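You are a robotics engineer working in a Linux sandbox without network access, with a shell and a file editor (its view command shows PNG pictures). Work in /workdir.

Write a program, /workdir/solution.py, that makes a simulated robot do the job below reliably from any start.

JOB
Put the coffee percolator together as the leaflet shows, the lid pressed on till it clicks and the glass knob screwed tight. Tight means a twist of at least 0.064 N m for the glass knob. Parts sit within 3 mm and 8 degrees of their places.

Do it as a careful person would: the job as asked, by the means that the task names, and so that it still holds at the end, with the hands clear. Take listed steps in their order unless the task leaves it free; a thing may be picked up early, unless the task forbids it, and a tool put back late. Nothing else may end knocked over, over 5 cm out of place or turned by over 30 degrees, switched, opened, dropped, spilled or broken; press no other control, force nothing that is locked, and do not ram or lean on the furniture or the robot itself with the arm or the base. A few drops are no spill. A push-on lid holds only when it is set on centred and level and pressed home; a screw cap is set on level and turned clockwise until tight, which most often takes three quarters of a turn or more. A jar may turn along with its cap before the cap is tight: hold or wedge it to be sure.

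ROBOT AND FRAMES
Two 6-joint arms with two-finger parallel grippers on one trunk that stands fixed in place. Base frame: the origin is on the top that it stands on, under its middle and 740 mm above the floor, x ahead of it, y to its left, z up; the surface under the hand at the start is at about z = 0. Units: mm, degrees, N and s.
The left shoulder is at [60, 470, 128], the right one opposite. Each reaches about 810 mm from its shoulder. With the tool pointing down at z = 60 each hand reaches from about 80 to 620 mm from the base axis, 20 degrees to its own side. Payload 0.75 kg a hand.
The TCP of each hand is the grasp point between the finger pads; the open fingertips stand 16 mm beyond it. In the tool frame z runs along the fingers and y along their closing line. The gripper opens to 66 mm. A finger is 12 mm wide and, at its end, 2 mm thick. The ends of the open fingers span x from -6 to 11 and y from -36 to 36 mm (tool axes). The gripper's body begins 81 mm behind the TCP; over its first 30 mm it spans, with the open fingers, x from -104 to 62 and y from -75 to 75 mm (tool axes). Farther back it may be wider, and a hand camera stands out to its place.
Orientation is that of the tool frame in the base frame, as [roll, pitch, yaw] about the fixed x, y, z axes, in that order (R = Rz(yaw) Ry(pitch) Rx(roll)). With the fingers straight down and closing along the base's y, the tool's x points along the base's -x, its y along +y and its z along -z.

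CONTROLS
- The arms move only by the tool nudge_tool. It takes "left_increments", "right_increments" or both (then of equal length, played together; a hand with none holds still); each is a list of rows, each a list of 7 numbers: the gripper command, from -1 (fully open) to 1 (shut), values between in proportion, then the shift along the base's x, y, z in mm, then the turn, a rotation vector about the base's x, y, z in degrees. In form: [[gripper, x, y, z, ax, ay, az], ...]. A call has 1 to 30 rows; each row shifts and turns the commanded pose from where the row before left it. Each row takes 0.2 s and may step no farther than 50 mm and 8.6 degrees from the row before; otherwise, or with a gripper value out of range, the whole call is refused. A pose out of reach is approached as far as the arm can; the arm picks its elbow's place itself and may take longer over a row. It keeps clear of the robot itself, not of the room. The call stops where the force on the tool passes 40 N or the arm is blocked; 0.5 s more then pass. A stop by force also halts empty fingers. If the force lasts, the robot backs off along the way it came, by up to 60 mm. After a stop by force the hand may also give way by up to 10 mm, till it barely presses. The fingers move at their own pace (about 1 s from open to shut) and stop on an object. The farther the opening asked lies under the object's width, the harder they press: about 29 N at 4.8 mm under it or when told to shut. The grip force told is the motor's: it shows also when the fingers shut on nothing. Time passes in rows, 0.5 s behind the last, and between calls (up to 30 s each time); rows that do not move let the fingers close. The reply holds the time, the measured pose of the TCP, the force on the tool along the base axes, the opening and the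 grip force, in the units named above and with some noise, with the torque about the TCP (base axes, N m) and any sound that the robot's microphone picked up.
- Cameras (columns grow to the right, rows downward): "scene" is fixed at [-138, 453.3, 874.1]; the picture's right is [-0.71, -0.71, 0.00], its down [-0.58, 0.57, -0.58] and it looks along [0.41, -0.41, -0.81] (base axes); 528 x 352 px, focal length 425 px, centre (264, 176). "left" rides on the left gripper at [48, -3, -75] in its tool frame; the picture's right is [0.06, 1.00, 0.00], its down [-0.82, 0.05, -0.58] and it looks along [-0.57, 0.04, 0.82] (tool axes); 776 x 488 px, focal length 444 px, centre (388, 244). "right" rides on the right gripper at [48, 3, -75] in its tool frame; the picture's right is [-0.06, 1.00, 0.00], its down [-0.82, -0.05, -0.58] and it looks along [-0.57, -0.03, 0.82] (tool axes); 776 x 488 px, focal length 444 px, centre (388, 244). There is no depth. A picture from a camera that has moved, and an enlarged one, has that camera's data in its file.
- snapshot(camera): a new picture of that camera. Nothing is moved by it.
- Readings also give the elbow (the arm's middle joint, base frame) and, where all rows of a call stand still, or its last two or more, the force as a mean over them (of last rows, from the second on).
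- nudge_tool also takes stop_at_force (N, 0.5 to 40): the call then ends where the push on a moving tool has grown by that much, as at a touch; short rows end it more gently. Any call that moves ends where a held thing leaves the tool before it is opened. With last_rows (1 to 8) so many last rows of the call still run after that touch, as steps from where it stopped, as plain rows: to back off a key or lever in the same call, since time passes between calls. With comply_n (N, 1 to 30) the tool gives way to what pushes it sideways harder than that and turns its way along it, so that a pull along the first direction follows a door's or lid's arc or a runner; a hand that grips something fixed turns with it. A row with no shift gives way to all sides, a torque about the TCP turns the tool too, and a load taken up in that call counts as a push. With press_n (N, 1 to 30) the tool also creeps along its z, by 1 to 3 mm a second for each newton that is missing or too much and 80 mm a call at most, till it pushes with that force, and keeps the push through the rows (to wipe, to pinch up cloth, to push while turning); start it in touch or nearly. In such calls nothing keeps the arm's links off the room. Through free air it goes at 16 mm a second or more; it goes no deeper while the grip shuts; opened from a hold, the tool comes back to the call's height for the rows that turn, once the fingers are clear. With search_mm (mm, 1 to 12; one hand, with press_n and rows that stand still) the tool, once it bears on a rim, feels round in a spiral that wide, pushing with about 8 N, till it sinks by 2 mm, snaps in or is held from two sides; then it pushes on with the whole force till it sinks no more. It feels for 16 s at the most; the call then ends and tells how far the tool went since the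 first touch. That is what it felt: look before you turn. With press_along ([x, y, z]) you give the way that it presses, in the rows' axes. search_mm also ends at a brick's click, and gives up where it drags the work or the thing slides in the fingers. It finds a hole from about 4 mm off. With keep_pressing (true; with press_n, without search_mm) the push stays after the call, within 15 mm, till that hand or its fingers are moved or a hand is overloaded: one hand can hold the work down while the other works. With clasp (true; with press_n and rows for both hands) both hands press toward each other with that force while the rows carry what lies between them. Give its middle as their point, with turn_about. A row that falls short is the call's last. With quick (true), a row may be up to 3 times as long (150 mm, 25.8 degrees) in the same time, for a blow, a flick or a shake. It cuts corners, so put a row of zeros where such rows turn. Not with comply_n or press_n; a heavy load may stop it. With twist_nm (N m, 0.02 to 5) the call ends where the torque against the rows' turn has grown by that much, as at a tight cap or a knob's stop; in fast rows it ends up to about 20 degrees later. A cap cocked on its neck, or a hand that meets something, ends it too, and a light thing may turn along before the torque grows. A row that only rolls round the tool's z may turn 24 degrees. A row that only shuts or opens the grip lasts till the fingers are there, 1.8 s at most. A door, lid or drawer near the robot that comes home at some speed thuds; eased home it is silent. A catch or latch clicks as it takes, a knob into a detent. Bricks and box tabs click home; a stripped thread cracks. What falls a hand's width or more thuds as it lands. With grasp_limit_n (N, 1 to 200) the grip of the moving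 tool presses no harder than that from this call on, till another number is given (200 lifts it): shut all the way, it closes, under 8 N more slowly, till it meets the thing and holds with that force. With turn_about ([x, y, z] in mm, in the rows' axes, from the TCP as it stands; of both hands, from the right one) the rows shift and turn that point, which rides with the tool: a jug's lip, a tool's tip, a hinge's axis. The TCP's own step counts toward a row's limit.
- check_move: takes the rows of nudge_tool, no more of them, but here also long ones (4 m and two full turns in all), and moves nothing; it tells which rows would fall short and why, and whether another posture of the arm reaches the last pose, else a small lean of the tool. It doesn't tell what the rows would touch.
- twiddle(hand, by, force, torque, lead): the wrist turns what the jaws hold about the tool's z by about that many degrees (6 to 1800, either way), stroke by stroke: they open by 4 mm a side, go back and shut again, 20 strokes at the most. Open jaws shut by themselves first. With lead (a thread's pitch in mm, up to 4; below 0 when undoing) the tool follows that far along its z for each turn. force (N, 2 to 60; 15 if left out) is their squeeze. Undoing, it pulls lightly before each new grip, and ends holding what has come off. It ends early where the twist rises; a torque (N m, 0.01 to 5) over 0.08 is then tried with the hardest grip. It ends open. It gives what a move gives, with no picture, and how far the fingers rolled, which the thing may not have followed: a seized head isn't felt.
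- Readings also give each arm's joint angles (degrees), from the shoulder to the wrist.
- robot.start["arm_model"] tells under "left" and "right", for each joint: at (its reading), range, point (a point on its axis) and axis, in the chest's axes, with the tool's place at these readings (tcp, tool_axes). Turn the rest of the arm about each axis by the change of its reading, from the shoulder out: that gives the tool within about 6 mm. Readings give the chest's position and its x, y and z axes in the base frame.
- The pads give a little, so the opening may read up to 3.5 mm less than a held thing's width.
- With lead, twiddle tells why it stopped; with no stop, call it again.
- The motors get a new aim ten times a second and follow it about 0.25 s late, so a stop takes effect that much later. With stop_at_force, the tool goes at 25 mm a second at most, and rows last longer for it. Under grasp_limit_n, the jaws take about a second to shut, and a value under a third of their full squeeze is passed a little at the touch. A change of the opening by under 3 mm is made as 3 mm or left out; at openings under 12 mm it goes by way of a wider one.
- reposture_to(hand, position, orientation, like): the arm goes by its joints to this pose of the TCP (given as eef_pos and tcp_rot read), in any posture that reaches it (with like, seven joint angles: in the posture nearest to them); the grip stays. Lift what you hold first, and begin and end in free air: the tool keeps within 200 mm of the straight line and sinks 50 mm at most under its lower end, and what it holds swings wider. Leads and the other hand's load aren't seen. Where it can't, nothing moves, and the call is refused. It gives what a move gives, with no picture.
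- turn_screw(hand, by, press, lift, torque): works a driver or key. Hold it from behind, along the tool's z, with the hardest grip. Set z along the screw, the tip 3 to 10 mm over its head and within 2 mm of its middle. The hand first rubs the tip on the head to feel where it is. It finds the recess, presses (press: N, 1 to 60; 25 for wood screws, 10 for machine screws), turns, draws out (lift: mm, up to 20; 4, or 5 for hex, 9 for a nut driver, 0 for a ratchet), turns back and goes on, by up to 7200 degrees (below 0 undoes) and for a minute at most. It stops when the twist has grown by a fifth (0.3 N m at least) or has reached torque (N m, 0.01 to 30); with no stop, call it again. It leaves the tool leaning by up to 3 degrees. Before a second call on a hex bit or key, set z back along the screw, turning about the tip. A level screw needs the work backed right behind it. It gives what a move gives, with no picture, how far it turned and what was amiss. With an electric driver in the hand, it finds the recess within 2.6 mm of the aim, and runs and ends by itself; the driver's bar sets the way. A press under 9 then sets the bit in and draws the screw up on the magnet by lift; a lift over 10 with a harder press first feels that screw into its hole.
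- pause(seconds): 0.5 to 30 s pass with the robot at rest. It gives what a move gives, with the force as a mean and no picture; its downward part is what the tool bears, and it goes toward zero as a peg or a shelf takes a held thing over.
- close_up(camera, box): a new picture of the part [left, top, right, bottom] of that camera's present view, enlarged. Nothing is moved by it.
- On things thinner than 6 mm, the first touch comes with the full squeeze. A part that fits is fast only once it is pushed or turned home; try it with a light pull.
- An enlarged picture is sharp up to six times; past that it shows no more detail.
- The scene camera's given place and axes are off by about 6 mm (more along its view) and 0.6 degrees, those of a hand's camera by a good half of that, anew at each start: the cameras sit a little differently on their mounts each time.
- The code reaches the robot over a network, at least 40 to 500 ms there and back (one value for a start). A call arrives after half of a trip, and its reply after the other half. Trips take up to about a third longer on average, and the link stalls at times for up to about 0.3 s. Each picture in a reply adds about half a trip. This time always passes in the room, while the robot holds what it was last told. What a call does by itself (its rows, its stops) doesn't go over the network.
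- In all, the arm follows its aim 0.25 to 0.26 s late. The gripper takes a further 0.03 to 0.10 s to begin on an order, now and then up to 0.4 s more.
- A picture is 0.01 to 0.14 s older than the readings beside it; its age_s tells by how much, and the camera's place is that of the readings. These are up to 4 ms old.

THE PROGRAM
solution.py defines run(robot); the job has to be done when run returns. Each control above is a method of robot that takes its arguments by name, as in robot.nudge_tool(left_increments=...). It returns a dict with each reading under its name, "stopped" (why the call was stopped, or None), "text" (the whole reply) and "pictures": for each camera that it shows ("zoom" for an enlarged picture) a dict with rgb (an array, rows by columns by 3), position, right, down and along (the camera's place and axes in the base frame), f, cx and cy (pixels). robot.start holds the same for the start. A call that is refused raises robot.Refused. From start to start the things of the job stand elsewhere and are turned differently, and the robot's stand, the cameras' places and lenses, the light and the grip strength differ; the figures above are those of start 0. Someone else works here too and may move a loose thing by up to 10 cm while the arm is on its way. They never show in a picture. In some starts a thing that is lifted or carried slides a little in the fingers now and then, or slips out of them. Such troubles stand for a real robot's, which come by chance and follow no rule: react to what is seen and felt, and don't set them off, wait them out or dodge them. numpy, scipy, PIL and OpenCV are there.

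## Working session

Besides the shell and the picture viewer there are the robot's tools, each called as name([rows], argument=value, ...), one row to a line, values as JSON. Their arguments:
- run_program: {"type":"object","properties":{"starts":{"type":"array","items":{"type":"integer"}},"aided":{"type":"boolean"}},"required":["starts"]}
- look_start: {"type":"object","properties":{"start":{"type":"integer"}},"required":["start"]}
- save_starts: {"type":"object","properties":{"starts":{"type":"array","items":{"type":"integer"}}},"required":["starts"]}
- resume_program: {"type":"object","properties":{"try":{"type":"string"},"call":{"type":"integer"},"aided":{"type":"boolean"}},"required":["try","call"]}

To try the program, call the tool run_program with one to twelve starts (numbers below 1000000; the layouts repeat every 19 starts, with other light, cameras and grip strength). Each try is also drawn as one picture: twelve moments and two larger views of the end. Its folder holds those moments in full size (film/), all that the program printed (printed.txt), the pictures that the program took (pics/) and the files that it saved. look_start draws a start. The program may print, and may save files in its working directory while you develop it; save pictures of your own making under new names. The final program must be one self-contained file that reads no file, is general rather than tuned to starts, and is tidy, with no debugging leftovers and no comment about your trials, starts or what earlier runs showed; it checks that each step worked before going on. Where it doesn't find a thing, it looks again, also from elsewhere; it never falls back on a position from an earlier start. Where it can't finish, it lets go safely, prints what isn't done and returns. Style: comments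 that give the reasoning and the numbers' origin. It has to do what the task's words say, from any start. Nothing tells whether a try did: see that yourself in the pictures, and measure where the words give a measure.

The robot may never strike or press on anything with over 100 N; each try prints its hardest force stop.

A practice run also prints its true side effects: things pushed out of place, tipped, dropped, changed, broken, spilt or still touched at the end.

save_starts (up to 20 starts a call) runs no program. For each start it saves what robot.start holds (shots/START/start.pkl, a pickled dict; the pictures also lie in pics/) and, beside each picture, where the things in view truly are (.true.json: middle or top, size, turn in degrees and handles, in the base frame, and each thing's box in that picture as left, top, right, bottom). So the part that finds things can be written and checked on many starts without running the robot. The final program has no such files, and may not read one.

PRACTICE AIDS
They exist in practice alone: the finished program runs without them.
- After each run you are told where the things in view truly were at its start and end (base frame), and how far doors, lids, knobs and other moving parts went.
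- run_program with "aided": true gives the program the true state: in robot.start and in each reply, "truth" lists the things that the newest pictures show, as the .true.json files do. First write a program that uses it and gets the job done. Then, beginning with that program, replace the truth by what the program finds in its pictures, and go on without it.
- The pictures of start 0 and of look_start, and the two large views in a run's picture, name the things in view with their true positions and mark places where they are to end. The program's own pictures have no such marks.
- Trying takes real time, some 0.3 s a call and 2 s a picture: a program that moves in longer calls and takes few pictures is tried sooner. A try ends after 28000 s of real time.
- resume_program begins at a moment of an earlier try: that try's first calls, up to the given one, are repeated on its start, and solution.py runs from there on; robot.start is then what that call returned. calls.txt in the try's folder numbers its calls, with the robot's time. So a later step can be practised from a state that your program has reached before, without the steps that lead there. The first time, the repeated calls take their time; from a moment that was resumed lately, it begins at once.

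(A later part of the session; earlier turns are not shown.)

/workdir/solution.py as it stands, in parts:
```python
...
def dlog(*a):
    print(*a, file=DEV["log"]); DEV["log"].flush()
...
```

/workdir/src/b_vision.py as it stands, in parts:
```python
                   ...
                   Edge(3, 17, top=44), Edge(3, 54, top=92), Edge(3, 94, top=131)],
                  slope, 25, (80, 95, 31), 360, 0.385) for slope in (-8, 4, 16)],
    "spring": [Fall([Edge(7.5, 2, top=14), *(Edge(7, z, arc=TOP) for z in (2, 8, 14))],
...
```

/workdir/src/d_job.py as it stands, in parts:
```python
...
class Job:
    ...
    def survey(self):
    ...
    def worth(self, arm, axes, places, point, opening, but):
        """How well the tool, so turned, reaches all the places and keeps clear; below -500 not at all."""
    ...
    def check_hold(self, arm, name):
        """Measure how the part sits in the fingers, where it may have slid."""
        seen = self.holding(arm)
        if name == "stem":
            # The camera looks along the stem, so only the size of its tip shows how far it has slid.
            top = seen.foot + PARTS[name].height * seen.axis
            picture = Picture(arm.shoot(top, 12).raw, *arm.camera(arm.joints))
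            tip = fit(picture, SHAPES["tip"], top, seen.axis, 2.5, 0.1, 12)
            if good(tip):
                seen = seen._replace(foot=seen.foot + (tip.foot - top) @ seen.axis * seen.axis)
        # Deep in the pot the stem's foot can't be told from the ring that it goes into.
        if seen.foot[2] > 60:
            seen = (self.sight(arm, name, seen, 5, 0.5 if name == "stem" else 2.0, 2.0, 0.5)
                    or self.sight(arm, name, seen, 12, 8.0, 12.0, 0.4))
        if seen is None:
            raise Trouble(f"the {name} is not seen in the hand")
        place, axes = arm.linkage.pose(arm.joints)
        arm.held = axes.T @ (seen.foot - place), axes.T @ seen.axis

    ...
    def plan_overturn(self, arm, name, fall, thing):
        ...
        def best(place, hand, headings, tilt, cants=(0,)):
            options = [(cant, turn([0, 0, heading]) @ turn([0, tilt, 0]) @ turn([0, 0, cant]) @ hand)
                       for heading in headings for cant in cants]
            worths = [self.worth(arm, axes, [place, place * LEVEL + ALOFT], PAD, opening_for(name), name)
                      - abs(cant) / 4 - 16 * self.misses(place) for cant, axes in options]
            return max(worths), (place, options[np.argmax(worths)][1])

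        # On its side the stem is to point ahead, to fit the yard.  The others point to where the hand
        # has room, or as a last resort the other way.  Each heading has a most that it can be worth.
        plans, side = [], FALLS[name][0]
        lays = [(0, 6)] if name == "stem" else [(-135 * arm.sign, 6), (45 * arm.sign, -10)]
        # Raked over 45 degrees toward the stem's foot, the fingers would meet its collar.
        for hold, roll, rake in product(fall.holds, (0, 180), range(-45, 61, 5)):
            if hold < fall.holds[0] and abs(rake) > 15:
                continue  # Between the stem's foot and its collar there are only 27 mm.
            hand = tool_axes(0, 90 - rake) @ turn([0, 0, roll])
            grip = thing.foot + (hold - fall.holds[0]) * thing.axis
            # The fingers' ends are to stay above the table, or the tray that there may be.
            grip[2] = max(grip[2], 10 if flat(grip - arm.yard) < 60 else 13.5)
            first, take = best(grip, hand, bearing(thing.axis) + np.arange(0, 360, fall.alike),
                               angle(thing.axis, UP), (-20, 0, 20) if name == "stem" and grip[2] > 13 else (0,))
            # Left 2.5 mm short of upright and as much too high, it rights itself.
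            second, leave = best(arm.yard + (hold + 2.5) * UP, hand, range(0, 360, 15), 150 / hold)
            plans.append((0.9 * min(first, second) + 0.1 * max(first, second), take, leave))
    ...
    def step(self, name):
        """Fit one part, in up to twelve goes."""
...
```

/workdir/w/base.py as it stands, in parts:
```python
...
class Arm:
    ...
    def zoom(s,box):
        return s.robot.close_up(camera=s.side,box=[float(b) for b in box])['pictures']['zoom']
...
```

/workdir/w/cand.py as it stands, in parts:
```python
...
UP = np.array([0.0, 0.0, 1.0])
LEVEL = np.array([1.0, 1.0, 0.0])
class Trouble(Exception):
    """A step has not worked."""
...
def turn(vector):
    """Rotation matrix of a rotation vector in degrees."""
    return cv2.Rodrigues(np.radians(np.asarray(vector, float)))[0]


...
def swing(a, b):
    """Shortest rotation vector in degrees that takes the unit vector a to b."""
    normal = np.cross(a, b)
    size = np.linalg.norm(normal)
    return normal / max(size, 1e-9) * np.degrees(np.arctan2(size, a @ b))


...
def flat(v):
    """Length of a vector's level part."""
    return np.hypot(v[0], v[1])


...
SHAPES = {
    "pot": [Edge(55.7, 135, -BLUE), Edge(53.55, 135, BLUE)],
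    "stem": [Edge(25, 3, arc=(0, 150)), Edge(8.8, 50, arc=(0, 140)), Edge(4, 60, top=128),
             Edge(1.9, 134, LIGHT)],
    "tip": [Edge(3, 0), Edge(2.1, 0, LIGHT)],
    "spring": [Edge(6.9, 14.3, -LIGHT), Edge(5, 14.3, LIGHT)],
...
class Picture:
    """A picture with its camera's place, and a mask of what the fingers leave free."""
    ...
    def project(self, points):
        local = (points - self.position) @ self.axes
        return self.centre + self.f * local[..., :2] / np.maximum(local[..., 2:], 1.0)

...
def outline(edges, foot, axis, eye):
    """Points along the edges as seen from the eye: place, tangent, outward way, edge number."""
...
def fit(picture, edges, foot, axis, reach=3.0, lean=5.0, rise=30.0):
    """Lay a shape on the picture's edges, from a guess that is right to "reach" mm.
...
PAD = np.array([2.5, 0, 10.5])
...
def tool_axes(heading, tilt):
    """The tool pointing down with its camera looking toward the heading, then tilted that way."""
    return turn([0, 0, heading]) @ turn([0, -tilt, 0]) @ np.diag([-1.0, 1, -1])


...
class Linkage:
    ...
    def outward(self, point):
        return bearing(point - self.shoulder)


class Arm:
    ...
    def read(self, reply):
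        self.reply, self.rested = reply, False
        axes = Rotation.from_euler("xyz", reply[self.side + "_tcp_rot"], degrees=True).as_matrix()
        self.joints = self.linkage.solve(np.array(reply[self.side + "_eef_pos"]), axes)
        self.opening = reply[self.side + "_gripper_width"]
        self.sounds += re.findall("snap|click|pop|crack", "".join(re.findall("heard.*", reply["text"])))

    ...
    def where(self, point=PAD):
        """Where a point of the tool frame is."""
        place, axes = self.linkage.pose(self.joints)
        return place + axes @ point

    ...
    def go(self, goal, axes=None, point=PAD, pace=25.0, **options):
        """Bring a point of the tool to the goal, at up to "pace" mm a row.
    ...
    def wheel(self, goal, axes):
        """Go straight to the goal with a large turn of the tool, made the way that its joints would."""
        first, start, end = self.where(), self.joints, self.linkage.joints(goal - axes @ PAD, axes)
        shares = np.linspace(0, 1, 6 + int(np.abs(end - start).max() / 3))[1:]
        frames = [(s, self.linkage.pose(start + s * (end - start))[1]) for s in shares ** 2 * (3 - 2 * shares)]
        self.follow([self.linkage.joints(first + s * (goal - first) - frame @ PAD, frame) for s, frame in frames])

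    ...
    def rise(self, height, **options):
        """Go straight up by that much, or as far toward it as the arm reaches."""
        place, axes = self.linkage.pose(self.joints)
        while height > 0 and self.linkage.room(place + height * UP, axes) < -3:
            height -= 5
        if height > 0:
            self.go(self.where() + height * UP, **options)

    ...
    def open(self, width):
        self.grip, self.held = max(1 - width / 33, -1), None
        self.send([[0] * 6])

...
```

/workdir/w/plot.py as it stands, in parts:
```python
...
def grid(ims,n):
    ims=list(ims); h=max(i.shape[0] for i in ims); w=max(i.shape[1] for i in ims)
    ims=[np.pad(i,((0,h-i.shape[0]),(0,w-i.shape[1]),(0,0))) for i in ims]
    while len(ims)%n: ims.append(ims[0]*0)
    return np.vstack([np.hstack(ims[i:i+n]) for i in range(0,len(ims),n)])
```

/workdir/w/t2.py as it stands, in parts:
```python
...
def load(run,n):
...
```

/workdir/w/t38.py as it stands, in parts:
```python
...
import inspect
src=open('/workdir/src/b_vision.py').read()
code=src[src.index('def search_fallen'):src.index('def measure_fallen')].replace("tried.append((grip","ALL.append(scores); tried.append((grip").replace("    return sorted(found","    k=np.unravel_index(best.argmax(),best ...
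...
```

View /workdir/runs/059_start144/film.png

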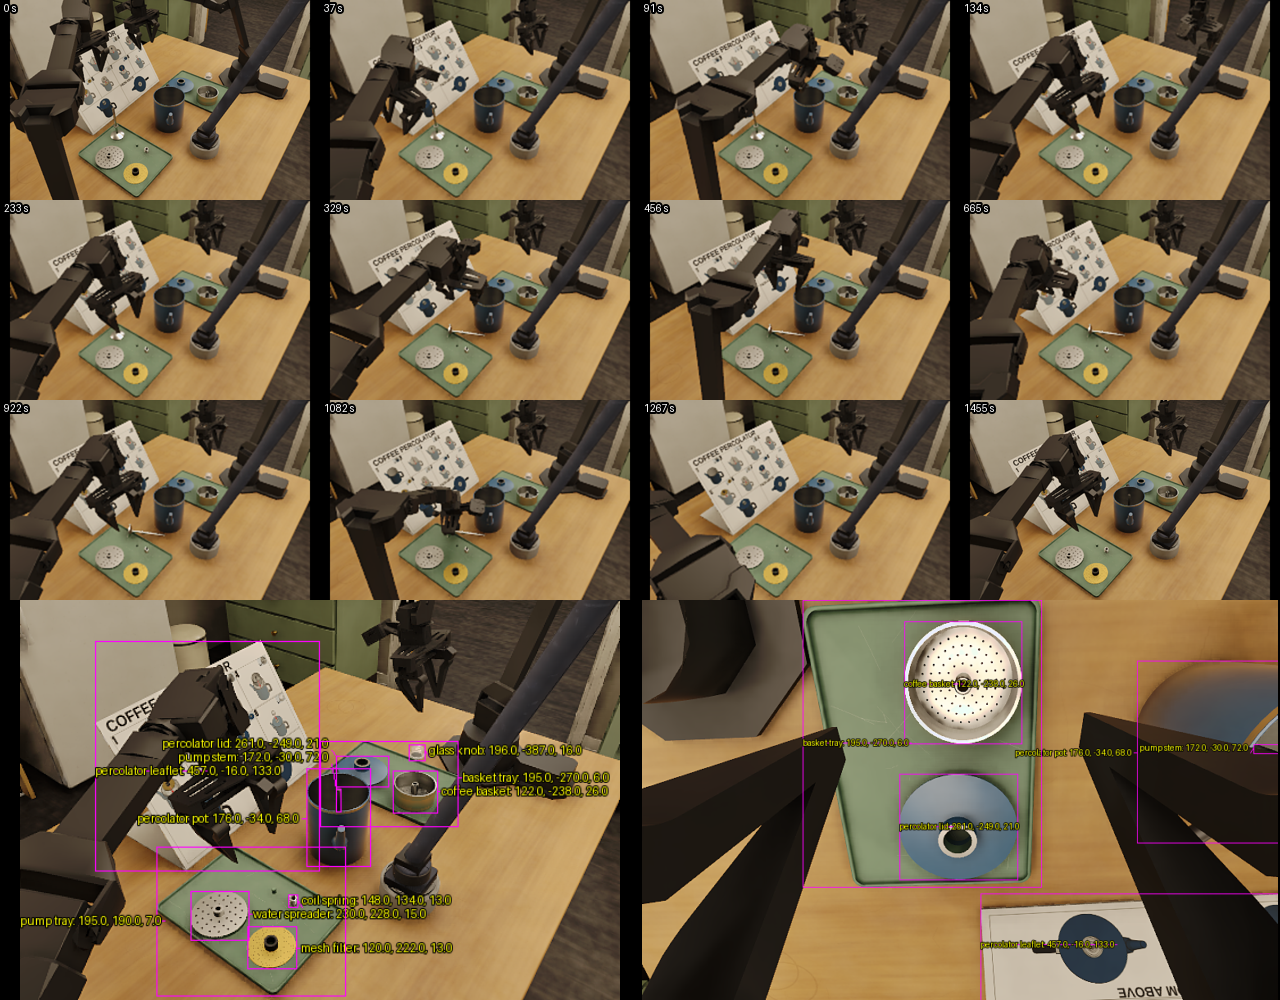

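```bash
cd /workdir && grep -n "pic \|sight stem" runs/059_start144/log.txt | cut -c1-170; cat w/z.py; python3 w/z.py 059_start144 4-12
```

```text
19:    sight stem None pad [280.64 139.84 187.03] w 65.9
20:      pic 1 l pick stem 0.08/1.00
63:    sight stem (array([339.9 , 452.72,   0.17]), array([-0.64,  0.59,  0.17]), array([ 0.32, -0.44]), 0.71) pad [340.61 452.01 182.52] w 66.1
65:      pic 2 l pick stem 0.71/1.00
66:    sight stem (array([339.93, 452.4 ,   0.13]), array([ 0.04, -0.32, -0.04]), array([ 0.36, -0.49]), 0.63) pad [341.47 451.5  160.3 ] w 66.1
67:      pic 3 l pick stem 0.63/1.00
68:    sight stem (array([340.39, 451.96,  -0.1 ]), array([ 0.45, -0.44, -0.22]), array([ 0.35, -0.47]), 0.59) pad [341.06 451.23 116.64] w 34.0
70:      pic 4 l pick stem 0.59/1.00
73:    sight stem (array([163.23, -27.85, 150.93]), array([-1.01, -1.28,  0.3 ]), array([ 0.42, -3.66]), 0.56) pad [165.75 -28.81 267.24] w 6.3
75:      pic 5 l put stem 0.56/0.51
79:      pic 6 l put stem 0.99/0.60
80:    sight stem None pad [167.93 -21.72 270.1 ] w 6.3
81:      pic 7 l put stem 0.47/0.56
82:    sight stem (array([166.7 , -26.88, 155.  ]), array([-0.13,  1.22,  1.05]), array([ 2.2 , -4.55]), 0.45) pad [167.93 -21.72 270.1 ] w 6.3
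84:      pic 8 l put stem 0.45/0.65
86:      pic 9 l put stem 0.98/0.58
87:    sight stem None pad [163.83 -11.18 267.44] w 6.3
88:      pic 10 l put stem 0.41/0.65
89:    sight stem None pad [163.83 -11.18 267.44] w 6.3
90:      pic 11 l put stem 0.34/0.77
94:      pic 12 r recover stem 0.95/0.75 0.25/1.00
98:    sight stem None pad [162.72 -16.12 266.16] w 6.5
99:      pic 13 l put stem 0.44/0.62
100:    sight stem None pad [162.72 -16.12 266.16] w 6.5
101:      pic 14 l put stem 0.36/0.71
105:      pic 15 r recover stem 0.93/0.75 0.26/1.00
110:    sight stem (array([339.74, 452.74,   0.3 ]), array([-0.65,  0.78,  0.39]), array([ 0.41, -0.6 ]), 0.75) pad [334.86 451.49 170.11] w 65.5
112:      pic 16 l pick stem 0.75/1.00
113:    sight stem (array([340.03, 452.4 ,   0.38]), array([ 0.29, -0.33,  0.08]), array([ 0.36, -0.52]), 0.71) pad [336.33 452.44 155.07] w 65.5
115:      pic 17 l pick stem 0.71/1.00
116:    sight stem (array([340.23, 452.11,   1.08]), array([ 0.2, -0.3,  0.7]), array([ 0.35, -0.8 ]), 0.63) pad [340.61 451.17 116.39] w 33.7
118:      pic 18 l pick stem 0.63/1.00
121:    sight stem (array([165.51, -27.74, 151.1 ]), array([-0.04,  0.52,  0.14]), array([ 0.73, -0.97]), 0.76) pad [167.02 -30.04 267.85] w 6.5
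123:      pic 19 l put stem 0.76/0.59
128:      pic 20 l put stem 0.99/0.59
134:      pic 21 l put stem 0.68/0.28
138:      pic 22 l inspect stem 0.95/0.86 1.00/1.00
139:    sight stem (array([167.02, -28.82,   2.32]), array([ 0.69, -1.72, -3.08]), array([-0.02, -0.22]), 0.8) pad [160.95  -0.22 212.59] w 66.1
141:      pic 23 l inspect stem 0.80/1.00
import sys,cv2,glob,os; sys.path.insert(0,'/workdir/w')
from plot import grid
d='/workdir/runs/'+sys.argv[1]+'/pics/'; a,b=map(int,sys.argv[2].split('-'))
fs=sorted([f for f in os.listdir(d) if f.endswith('.png') and a<=int(f.split('_')[0])<=b], key=lambda f:int(f.split('_')[0]))
ims=[]
for f in fs:
    i=cv2.imread(d+f); cv2.putText(i,f,(5,22),0,.7,(0,255,0),2); ims.append(i)
c=2 if len(ims)<=4 else 3 if len(ims)<=12 else 4
cv2.imwrite('/workdir/w/a.png',grid([cv2.resize(i,None,fx=2/c,fy=2/c,interpolation=cv2.INTER_AREA) for i in ims],c)); print(fs)Traceback (most recent call last):
  File "/workdir/w/z.py", line 9, in <module>
    cv2.imwrite('/workdir/w/a.png',grid([cv2.resize(i,None,fx=2/c,fy=2/c,interpolation=cv2.INTER_AREA) for i in ims],c)); print(fs)
                                   ~~~~^^^^^^^^^^^^^^^^^^^^^^^^^^^^^^^^^^^^^^^^^^^^^^^^^^^^^^^^^^^^^^^^^^^^^^^^^^^^^^^^
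  File "/workdir/w/plot.py", line 18, in grid
    ims=list(ims); h=max(i.shape[0] for i in ims); w=max(i.shape[1] for i in ims)
                     ~~~^^^^^^^^^^^^^^^^^^^^^^^^^
ValueError: max() iterable argument is empty
```

View /workdir/w/a.png

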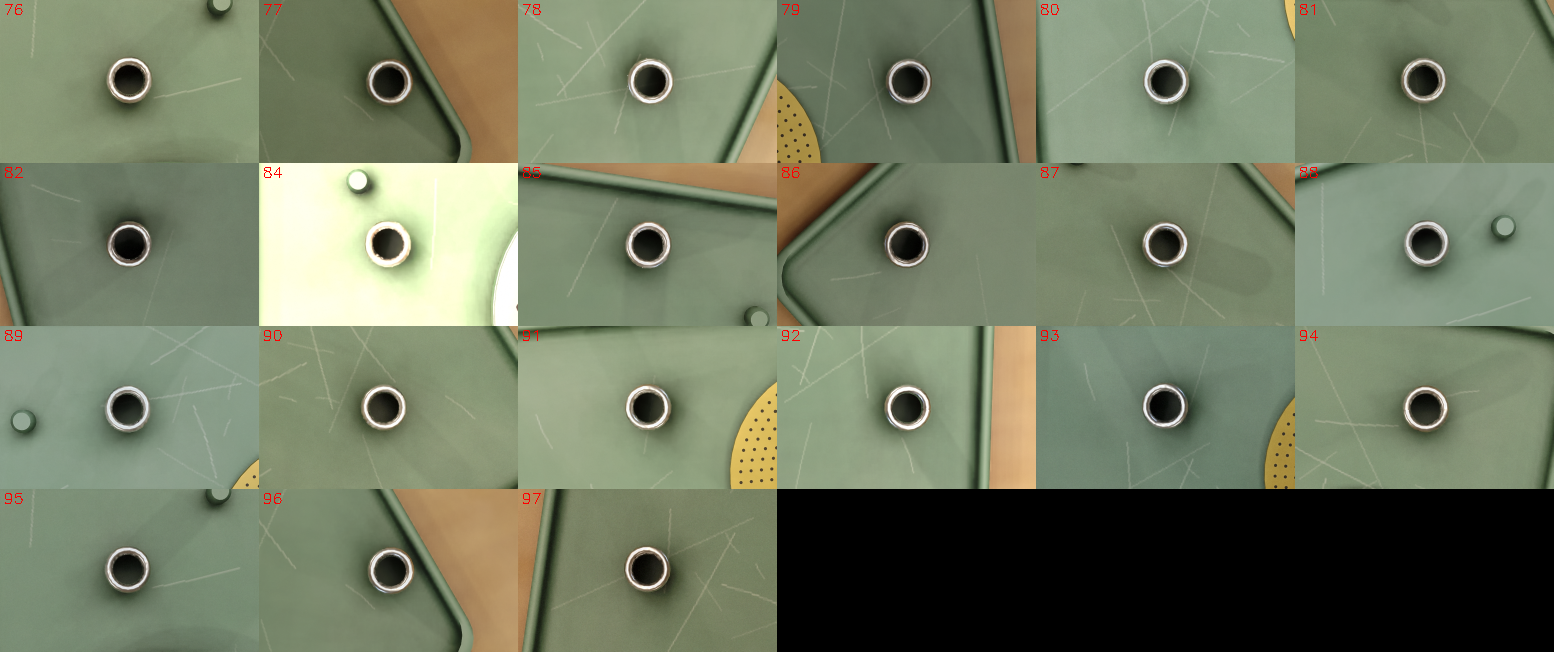

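```bash
cd /workdir && python3 - <<'EOF'
import sys,cv2; sys.path.insert(0,'w')
from plot import grid
ims=[cv2.imread('runs/059_start144/d%03d.jpg'%n) for n in (4,5,7,8,10,19)]
cv2.imwrite('w/a.png',grid(ims,2))
EOF
```

```text
(no output)
```

View /workdir/w/a.png

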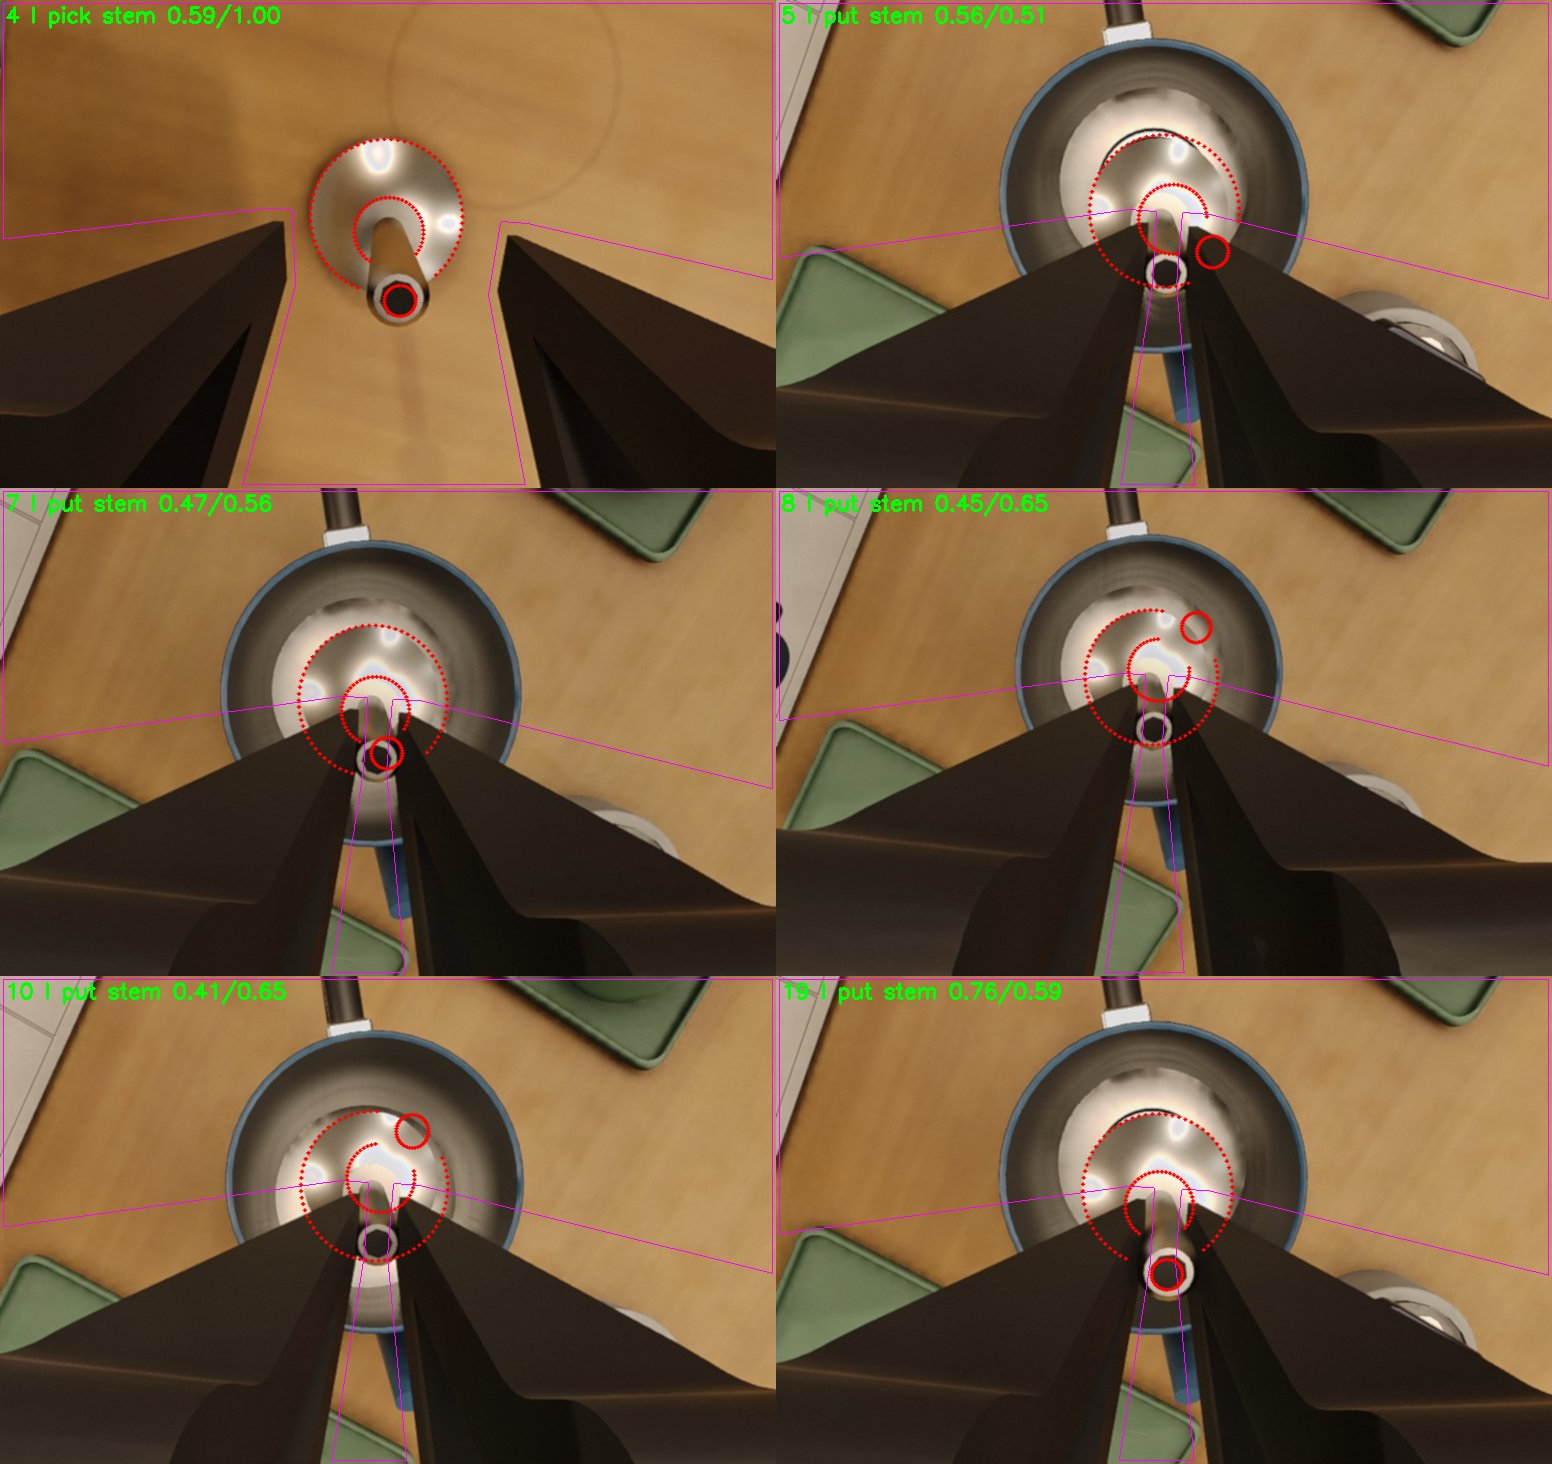

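```bash
cd /workdir && ls runs/059_start144/pics | grep zoom.png | tr '\n' ' '; cat > w/t47.py <<'EOF'
import sys,glob,pickle,json,os; sys.path.insert(0,'/workdir/w'); sys.dont_write_bytecode=True
from cand import *
from plot import grid
np.set_printoptions(precision=2,suppress=True,linewidth=200)
tiles=[]
for d in sys.argv[1:]:
    if not os.path.exists(d+'/recs.pkl'): continue
    recs=pickle.load(open(d+'/recs.pkl','rb'))
    fs=sorted(glob.glob(d+'/pics/*zoom.json'),key=lambda f:int(os.path.basename(f).split('_')[0])); J=[json.load(open(f)) for f in fs]
    if d==sys.argv[1]: print(J[0])
    for r in recs:
        if r['tag']!='put stem' or r['held'] is None: continue
        k=[i for i,j in enumerate(J) if abs(j['f']-r['f'])<.06 and abs(j['cx']-r['c'][0])<.06 and abs(j['cy']-r['c'][1])<.06]
        print(r['n'],r['call'],r['f'],k,[J[i-1]['f'] for i in k])
EOF
python3 w/t47.py runs/059_start144
```

```text
237_zoom.png 241_zoom.png 244_zoom.png 278_zoom.png 282_zoom.png 285_zoom.png 291_zoom.png 367_zoom.png 370_zoom.png 373_zoom.png 448_zoom.png 451_zoom.png 454_zoom.png 477_zoom.png 480_zoom.png 484_zoom.png 507_zoom.png 510_zoom.png 513_zoom.png 519_zoom.png 524_zoom.png 528_zoom.png 536_zoom.png 537_zoom.png 538_zoom.png 543_zoom.png 544_zoom.png 545_zoom.png 546_zoom.png 549_zoom.png 550_zoom.png 551_zoom.png 556_zoom.png 564_zoom.png 565_zoom.png 566_zoom.png 571_zoom.png 587_zoom.png 591_zoom.png 596_zoom.png 605_zoom.png 606_zoom.png 607_zoom.png 612_zoom.png 613_zoom.png 616_zoom.png 622_zoom.png 623_zoom.png {'position': [162.1, 5.9, 313.9], 'right': [-0.8848, -0.4657, 0.0141], 'down': [-0.4652, 0.8846, 0.033], 'along': [-0.0278, 0.0227, -0.9994], 'f': 489.0, 'cx': 376.3, 'cy': 268.9, 'age_s': 0.055}
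5 317 596.6 [23] [1471.2]
6 318 757.4 [24] [596.6]
7 324 592.5 [26] [1440.8]
8 325 526.9 [27] [592.5]
9 326 766.0 [28] [526.9]
10 330 583.1 [30] [1374.9]
11 331 518.5 [31] [583.1]
13 344 583.4 [34] [1376.3]
14 345 518.8 [35] [583.4]
19 384 598.0 [41] [1449.3]
20 385 761.2 [42] [598.0]
21 391 443.8 [44] [1475.2]
```

```bash
cd /workdir && cat > w/t47.py <<'EOF'
import sys,glob,pickle,json,os; sys.path.insert(0,'/workdir/w'); sys.dont_write_bytecode=True
from cand import *
from plot import grid
np.set_printoptions(precision=2,suppress=True,linewidth=200)
tiles=[]
for d in sys.argv[1:]:
    if not os.path.exists(d+'/recs.pkl'): continue
    try: recs=pickle.load(open(d+'/recs.pkl','rb'))
    except Exception: continue
    fs=sorted(glob.glob(d+'/pics/*zoom.json'),key=lambda f:int(os.path.basename(f).split('_')[0])); J=[json.load(open(f)) for f in fs]
    for r in recs:
        if r['tag']!='put stem' or r['held'] is None: continue
        k=[i for i,j in enumerate(J) if abs(j['f']-r['f'])<.06 and abs(j['cx']-r['c'][0])<.06 and abs(j['cy']-r['c'][1])<.06]
        if not k or not 1200<J[k[0]-1]['f']<2000: continue
        j=J[k[0]-1]; im=cv2.imread(fs[k[0]-1][:-4]+'png'); pic=Picture(dict(j,rgb=im[...,::-1]),r['pos'],r['axes'])
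        place,axes=r['pose']; axis=axes@r['held'][1]; top=place+axes@r['held'][0]+135*axis
        res=[fit(pic,SHAPES['tip'],top-s*axis,axis,2.5,0.1,12) for s in (0,10,20)]
        out=[((t.foot-top)@axis,flat(t.foot-top),t.match) for t in res]
        odd=np.ptp([o[0] for o in out if o[2]>.6] or [0])>2 or out[0][2]<.6 or abs(out[0][0])>4
        if odd:
            print(d[-12:],r['n'],'z %.0f'%(top[2]-135),np.array(out).tolist() and [np.array(o) for o in out])
            for t,c in zip(res,((0,0,255),(0,255,0),(255,0,0))):
                for p in pic.project(outline(SHAPES['tip'],t.foot,t.axis,pic.position)[0]): cv2.circle(im,tuple(int(v) for v in p),1,c,-1)
            c=pic.project(top).astype(int); im=np.pad(im,((200,200),(200,200),(0,0)))[c[1]+50:c[1]+300,c[0]+75:c[0]+325].copy(); cv2.putText(im,d[-12:]+' %d'%r['n'],(3,14),0,.5,(0,255,255),1); tiles.append(im)
        else: print('.',end='')
cv2.imwrite('/workdir/w/a.png',grid(tiles[:36],6))
EOF
python3 w/t47.py runs/059_start144 runs/04*  runs/05[0-6]*
```

```text
059_start144 5 z 150 [array([-0.01,  2.4 ,  0.15]), array([-17.57,   0.83,   0.87]), array([-17.72,   0.85,   0.83])]
059_start144 7 z 154 [array([-2.42,  1.12,  0.23]), array([-12.76,   1.15,   0.15]), array([-23.47,   0.91,   0.23])]
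059_start144 10 z 153 [array([-3.59,  2.35,  0.13]), array([-10.55,   1.  ,   0.22]), array([-17.27,   1.33,   0.33])]
059_start144 13 z 152 [array([-1.03,  0.55,  0.16]), array([-8.53,  1.64,  0.29]), array([-22.92,   0.64,   0.28])]
.......................................................................
```

```bash
cd /workdir && python3 - <<'EOF'
import sys,cv2; sys.path.insert(0,'w')
from plot import grid
ims=[cv2.imread('runs/059_start144/pics/%03d_zoom.png'%n) for n in (448,451,477,480)]
cv2.imwrite('w/a.png',grid(ims,2))
EOF
```

```text
(no output)
```

View /workdir/w/a.png

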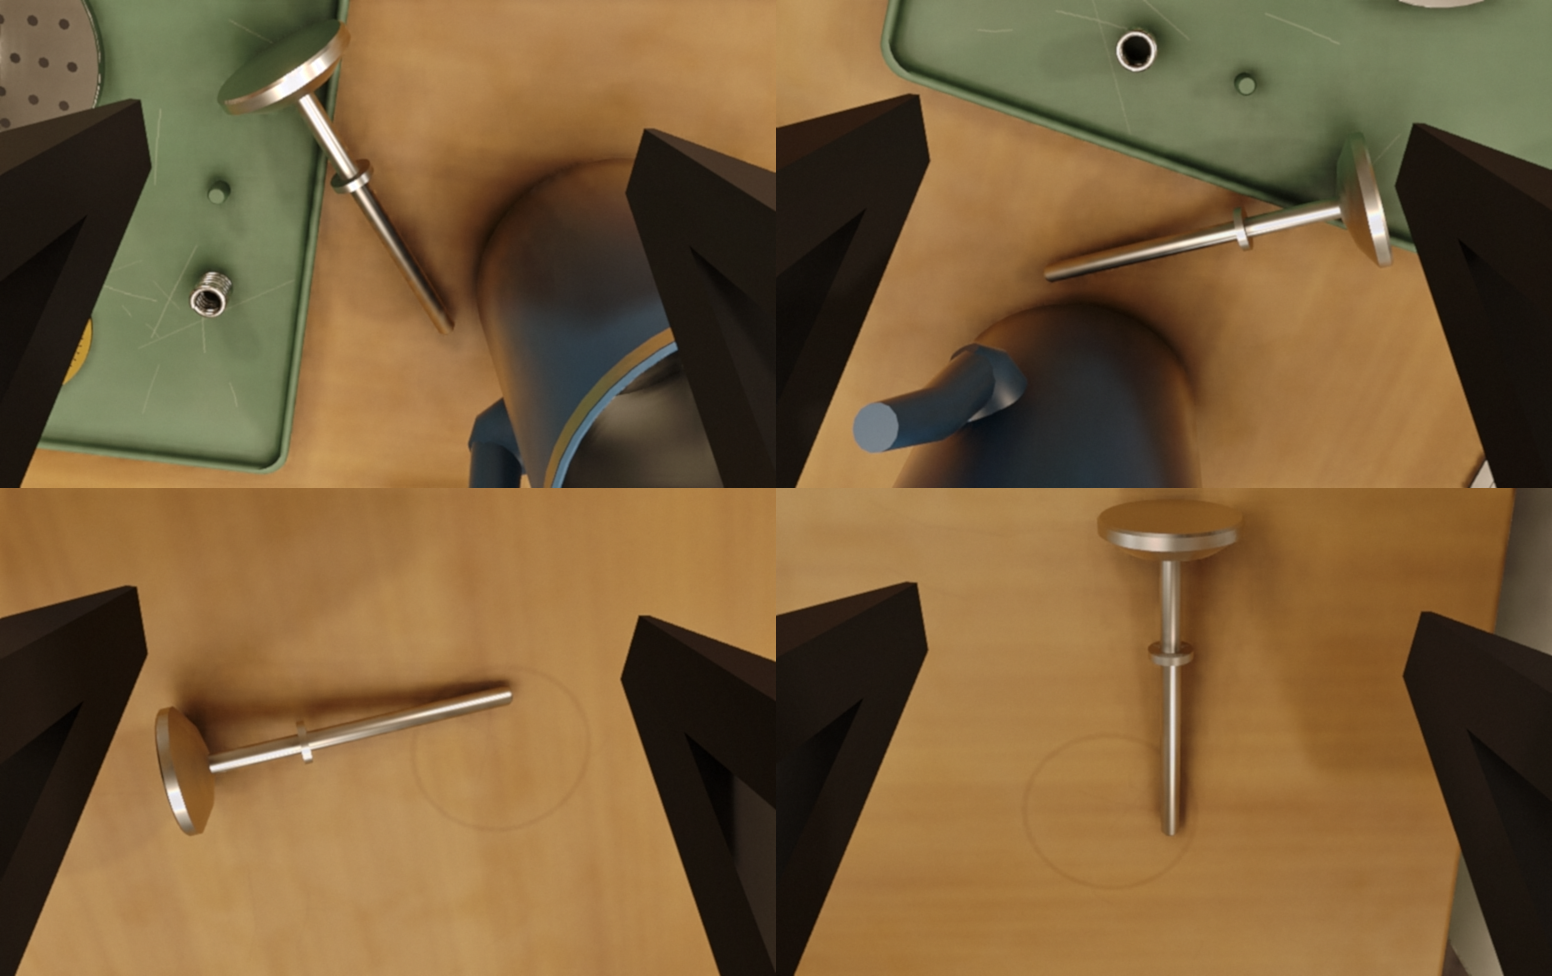

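```bash
cd /workdir && python3 - <<'EOF'
p='src/b_vision.py'; s=open(p).read()
s=s.replace("(80, 95, 31)","(80, 95, 30)")
open(p,'w').write(s)
p='src/d_job.py'; s=open(p).read()
s=s.replace("""            if hold < fall.holds[0] and abs(rake) > 15:
                continue  # Between the stem's foot and its collar there are only 27 mm.
""","""            if hold < fall.holds[0] and abs(rake) > 20:
                continue  # Between the stem's foot and its collar there are only 35 mm.
""")
s=s.replace("""            tip = fit(picture, SHAPES["tip"], top, seen.axis, 2.5, 0.1, 12)
""","""            tip = max((fit(picture, SHAPES["tip"], top - slid * seen.axis, seen.axis, 2.5, 0.1, 12)
                       for slid in (-10, 0, 10, 20)), key=lambda s: s.match)
""")
open(p,'w').write(s)
EOF
w/mk.sh final; cp solution.py w/cand.py; sed -i 's/for s in (0,10,20)/for s in (0,10,20,-10)/' w/t47.py; python3 w/t47.py runs/059_start144 runs/04*  runs/05[0-6]*
cat > w/drop2.txt <<'EOF'

_pick = Job.pick; DONE = set()
def pick(job, A, name, tried):
    _pick(job, A, name, tried)
    if name in DONE: return
    DONE.add(name); rng = np.random.default_rng(int(abs(job.pot[0] * 100 + job.pot[1] * 1000)))
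    c = job.lying[name].foot * LEVEL; best = None
    like = turn([0, 0, rng.uniform(-170, -50)]) @ [1, 0, 0]
    for h in range(0, 360, 15):
        for spin in range(0, 360, 30):
            axis = turn([0, 0, h]) @ turn([0, 52, 0]) @ UP
            axes = turn(swing(UP, axis)) @ turn([0, 0, spin]) @ A.axes
            p = c + 29 * UP + 116 * axis
            w = min(job.worth(A, axes, [p, p + 70 * UP], PAD, 60, name), 5) + 6 * (axis @ like)
            if best is None or w > best[0]: best = (w, p, axes)
    dlog("topple", best)
    A.rise(40); A.wheel(best[1] + 90 * UP, best[2]); A.go(best[1], best[2], pace=10); A.open(60); A.rise(110)
    A.wheel(A.where(), tool_axes(A.linkage.outward(A.where()), -10))
    raise Trouble("TEST: toppled on purpose")
Job.pick = pick
_plan = Job.plan_overturn
def plan(job, arm, name, fall, thing):
    if "plan" not in DONE:
        DONE.add("plan"); job.missed += [thing.foot + 7 * thing.axis] * 3
        try: return _plan(job, arm, name, fall, thing)
        finally: job.missed = []
    return _plan(job, arm, name, fall, thing)
Job.plan_overturn = plan
def _run(robot):
    job = Job(robot); job.survey(); job.step("stem")
EOF
w/mk.sh; cat w/drop2.txt >> solution.py
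```

```text
1520 solution.py
059_start144 5 z 150 [array([-0.01,  2.4 ,  0.15]), array([-17.57,   0.83,   0.87]), array([-17.72,   0.85,   0.83]), array([13.33,  2.02,  0.32])]
059_start144 7 z 154 [array([-2.42,  1.12,  0.23]), array([-12.76,   1.15,   0.15]), array([-23.47,   0.91,   0.23]), array([10.03,  2.26,  0.23])]
059_start144 10 z 153 [array([-3.59,  2.35,  0.13]), array([-10.55,   1.  ,   0.22]), array([-17.27,   1.33,   0.33]), array([12.9 ,  3.04,  0.23])]
059_start144 13 z 152 [array([-1.03,  0.55,  0.16]), array([-8.53,  1.64,  0.29]), array([-22.92,   0.64,   0.28]), array([11.34,  2.62,  0.29])]
.......................................................................1656 solution.py
```

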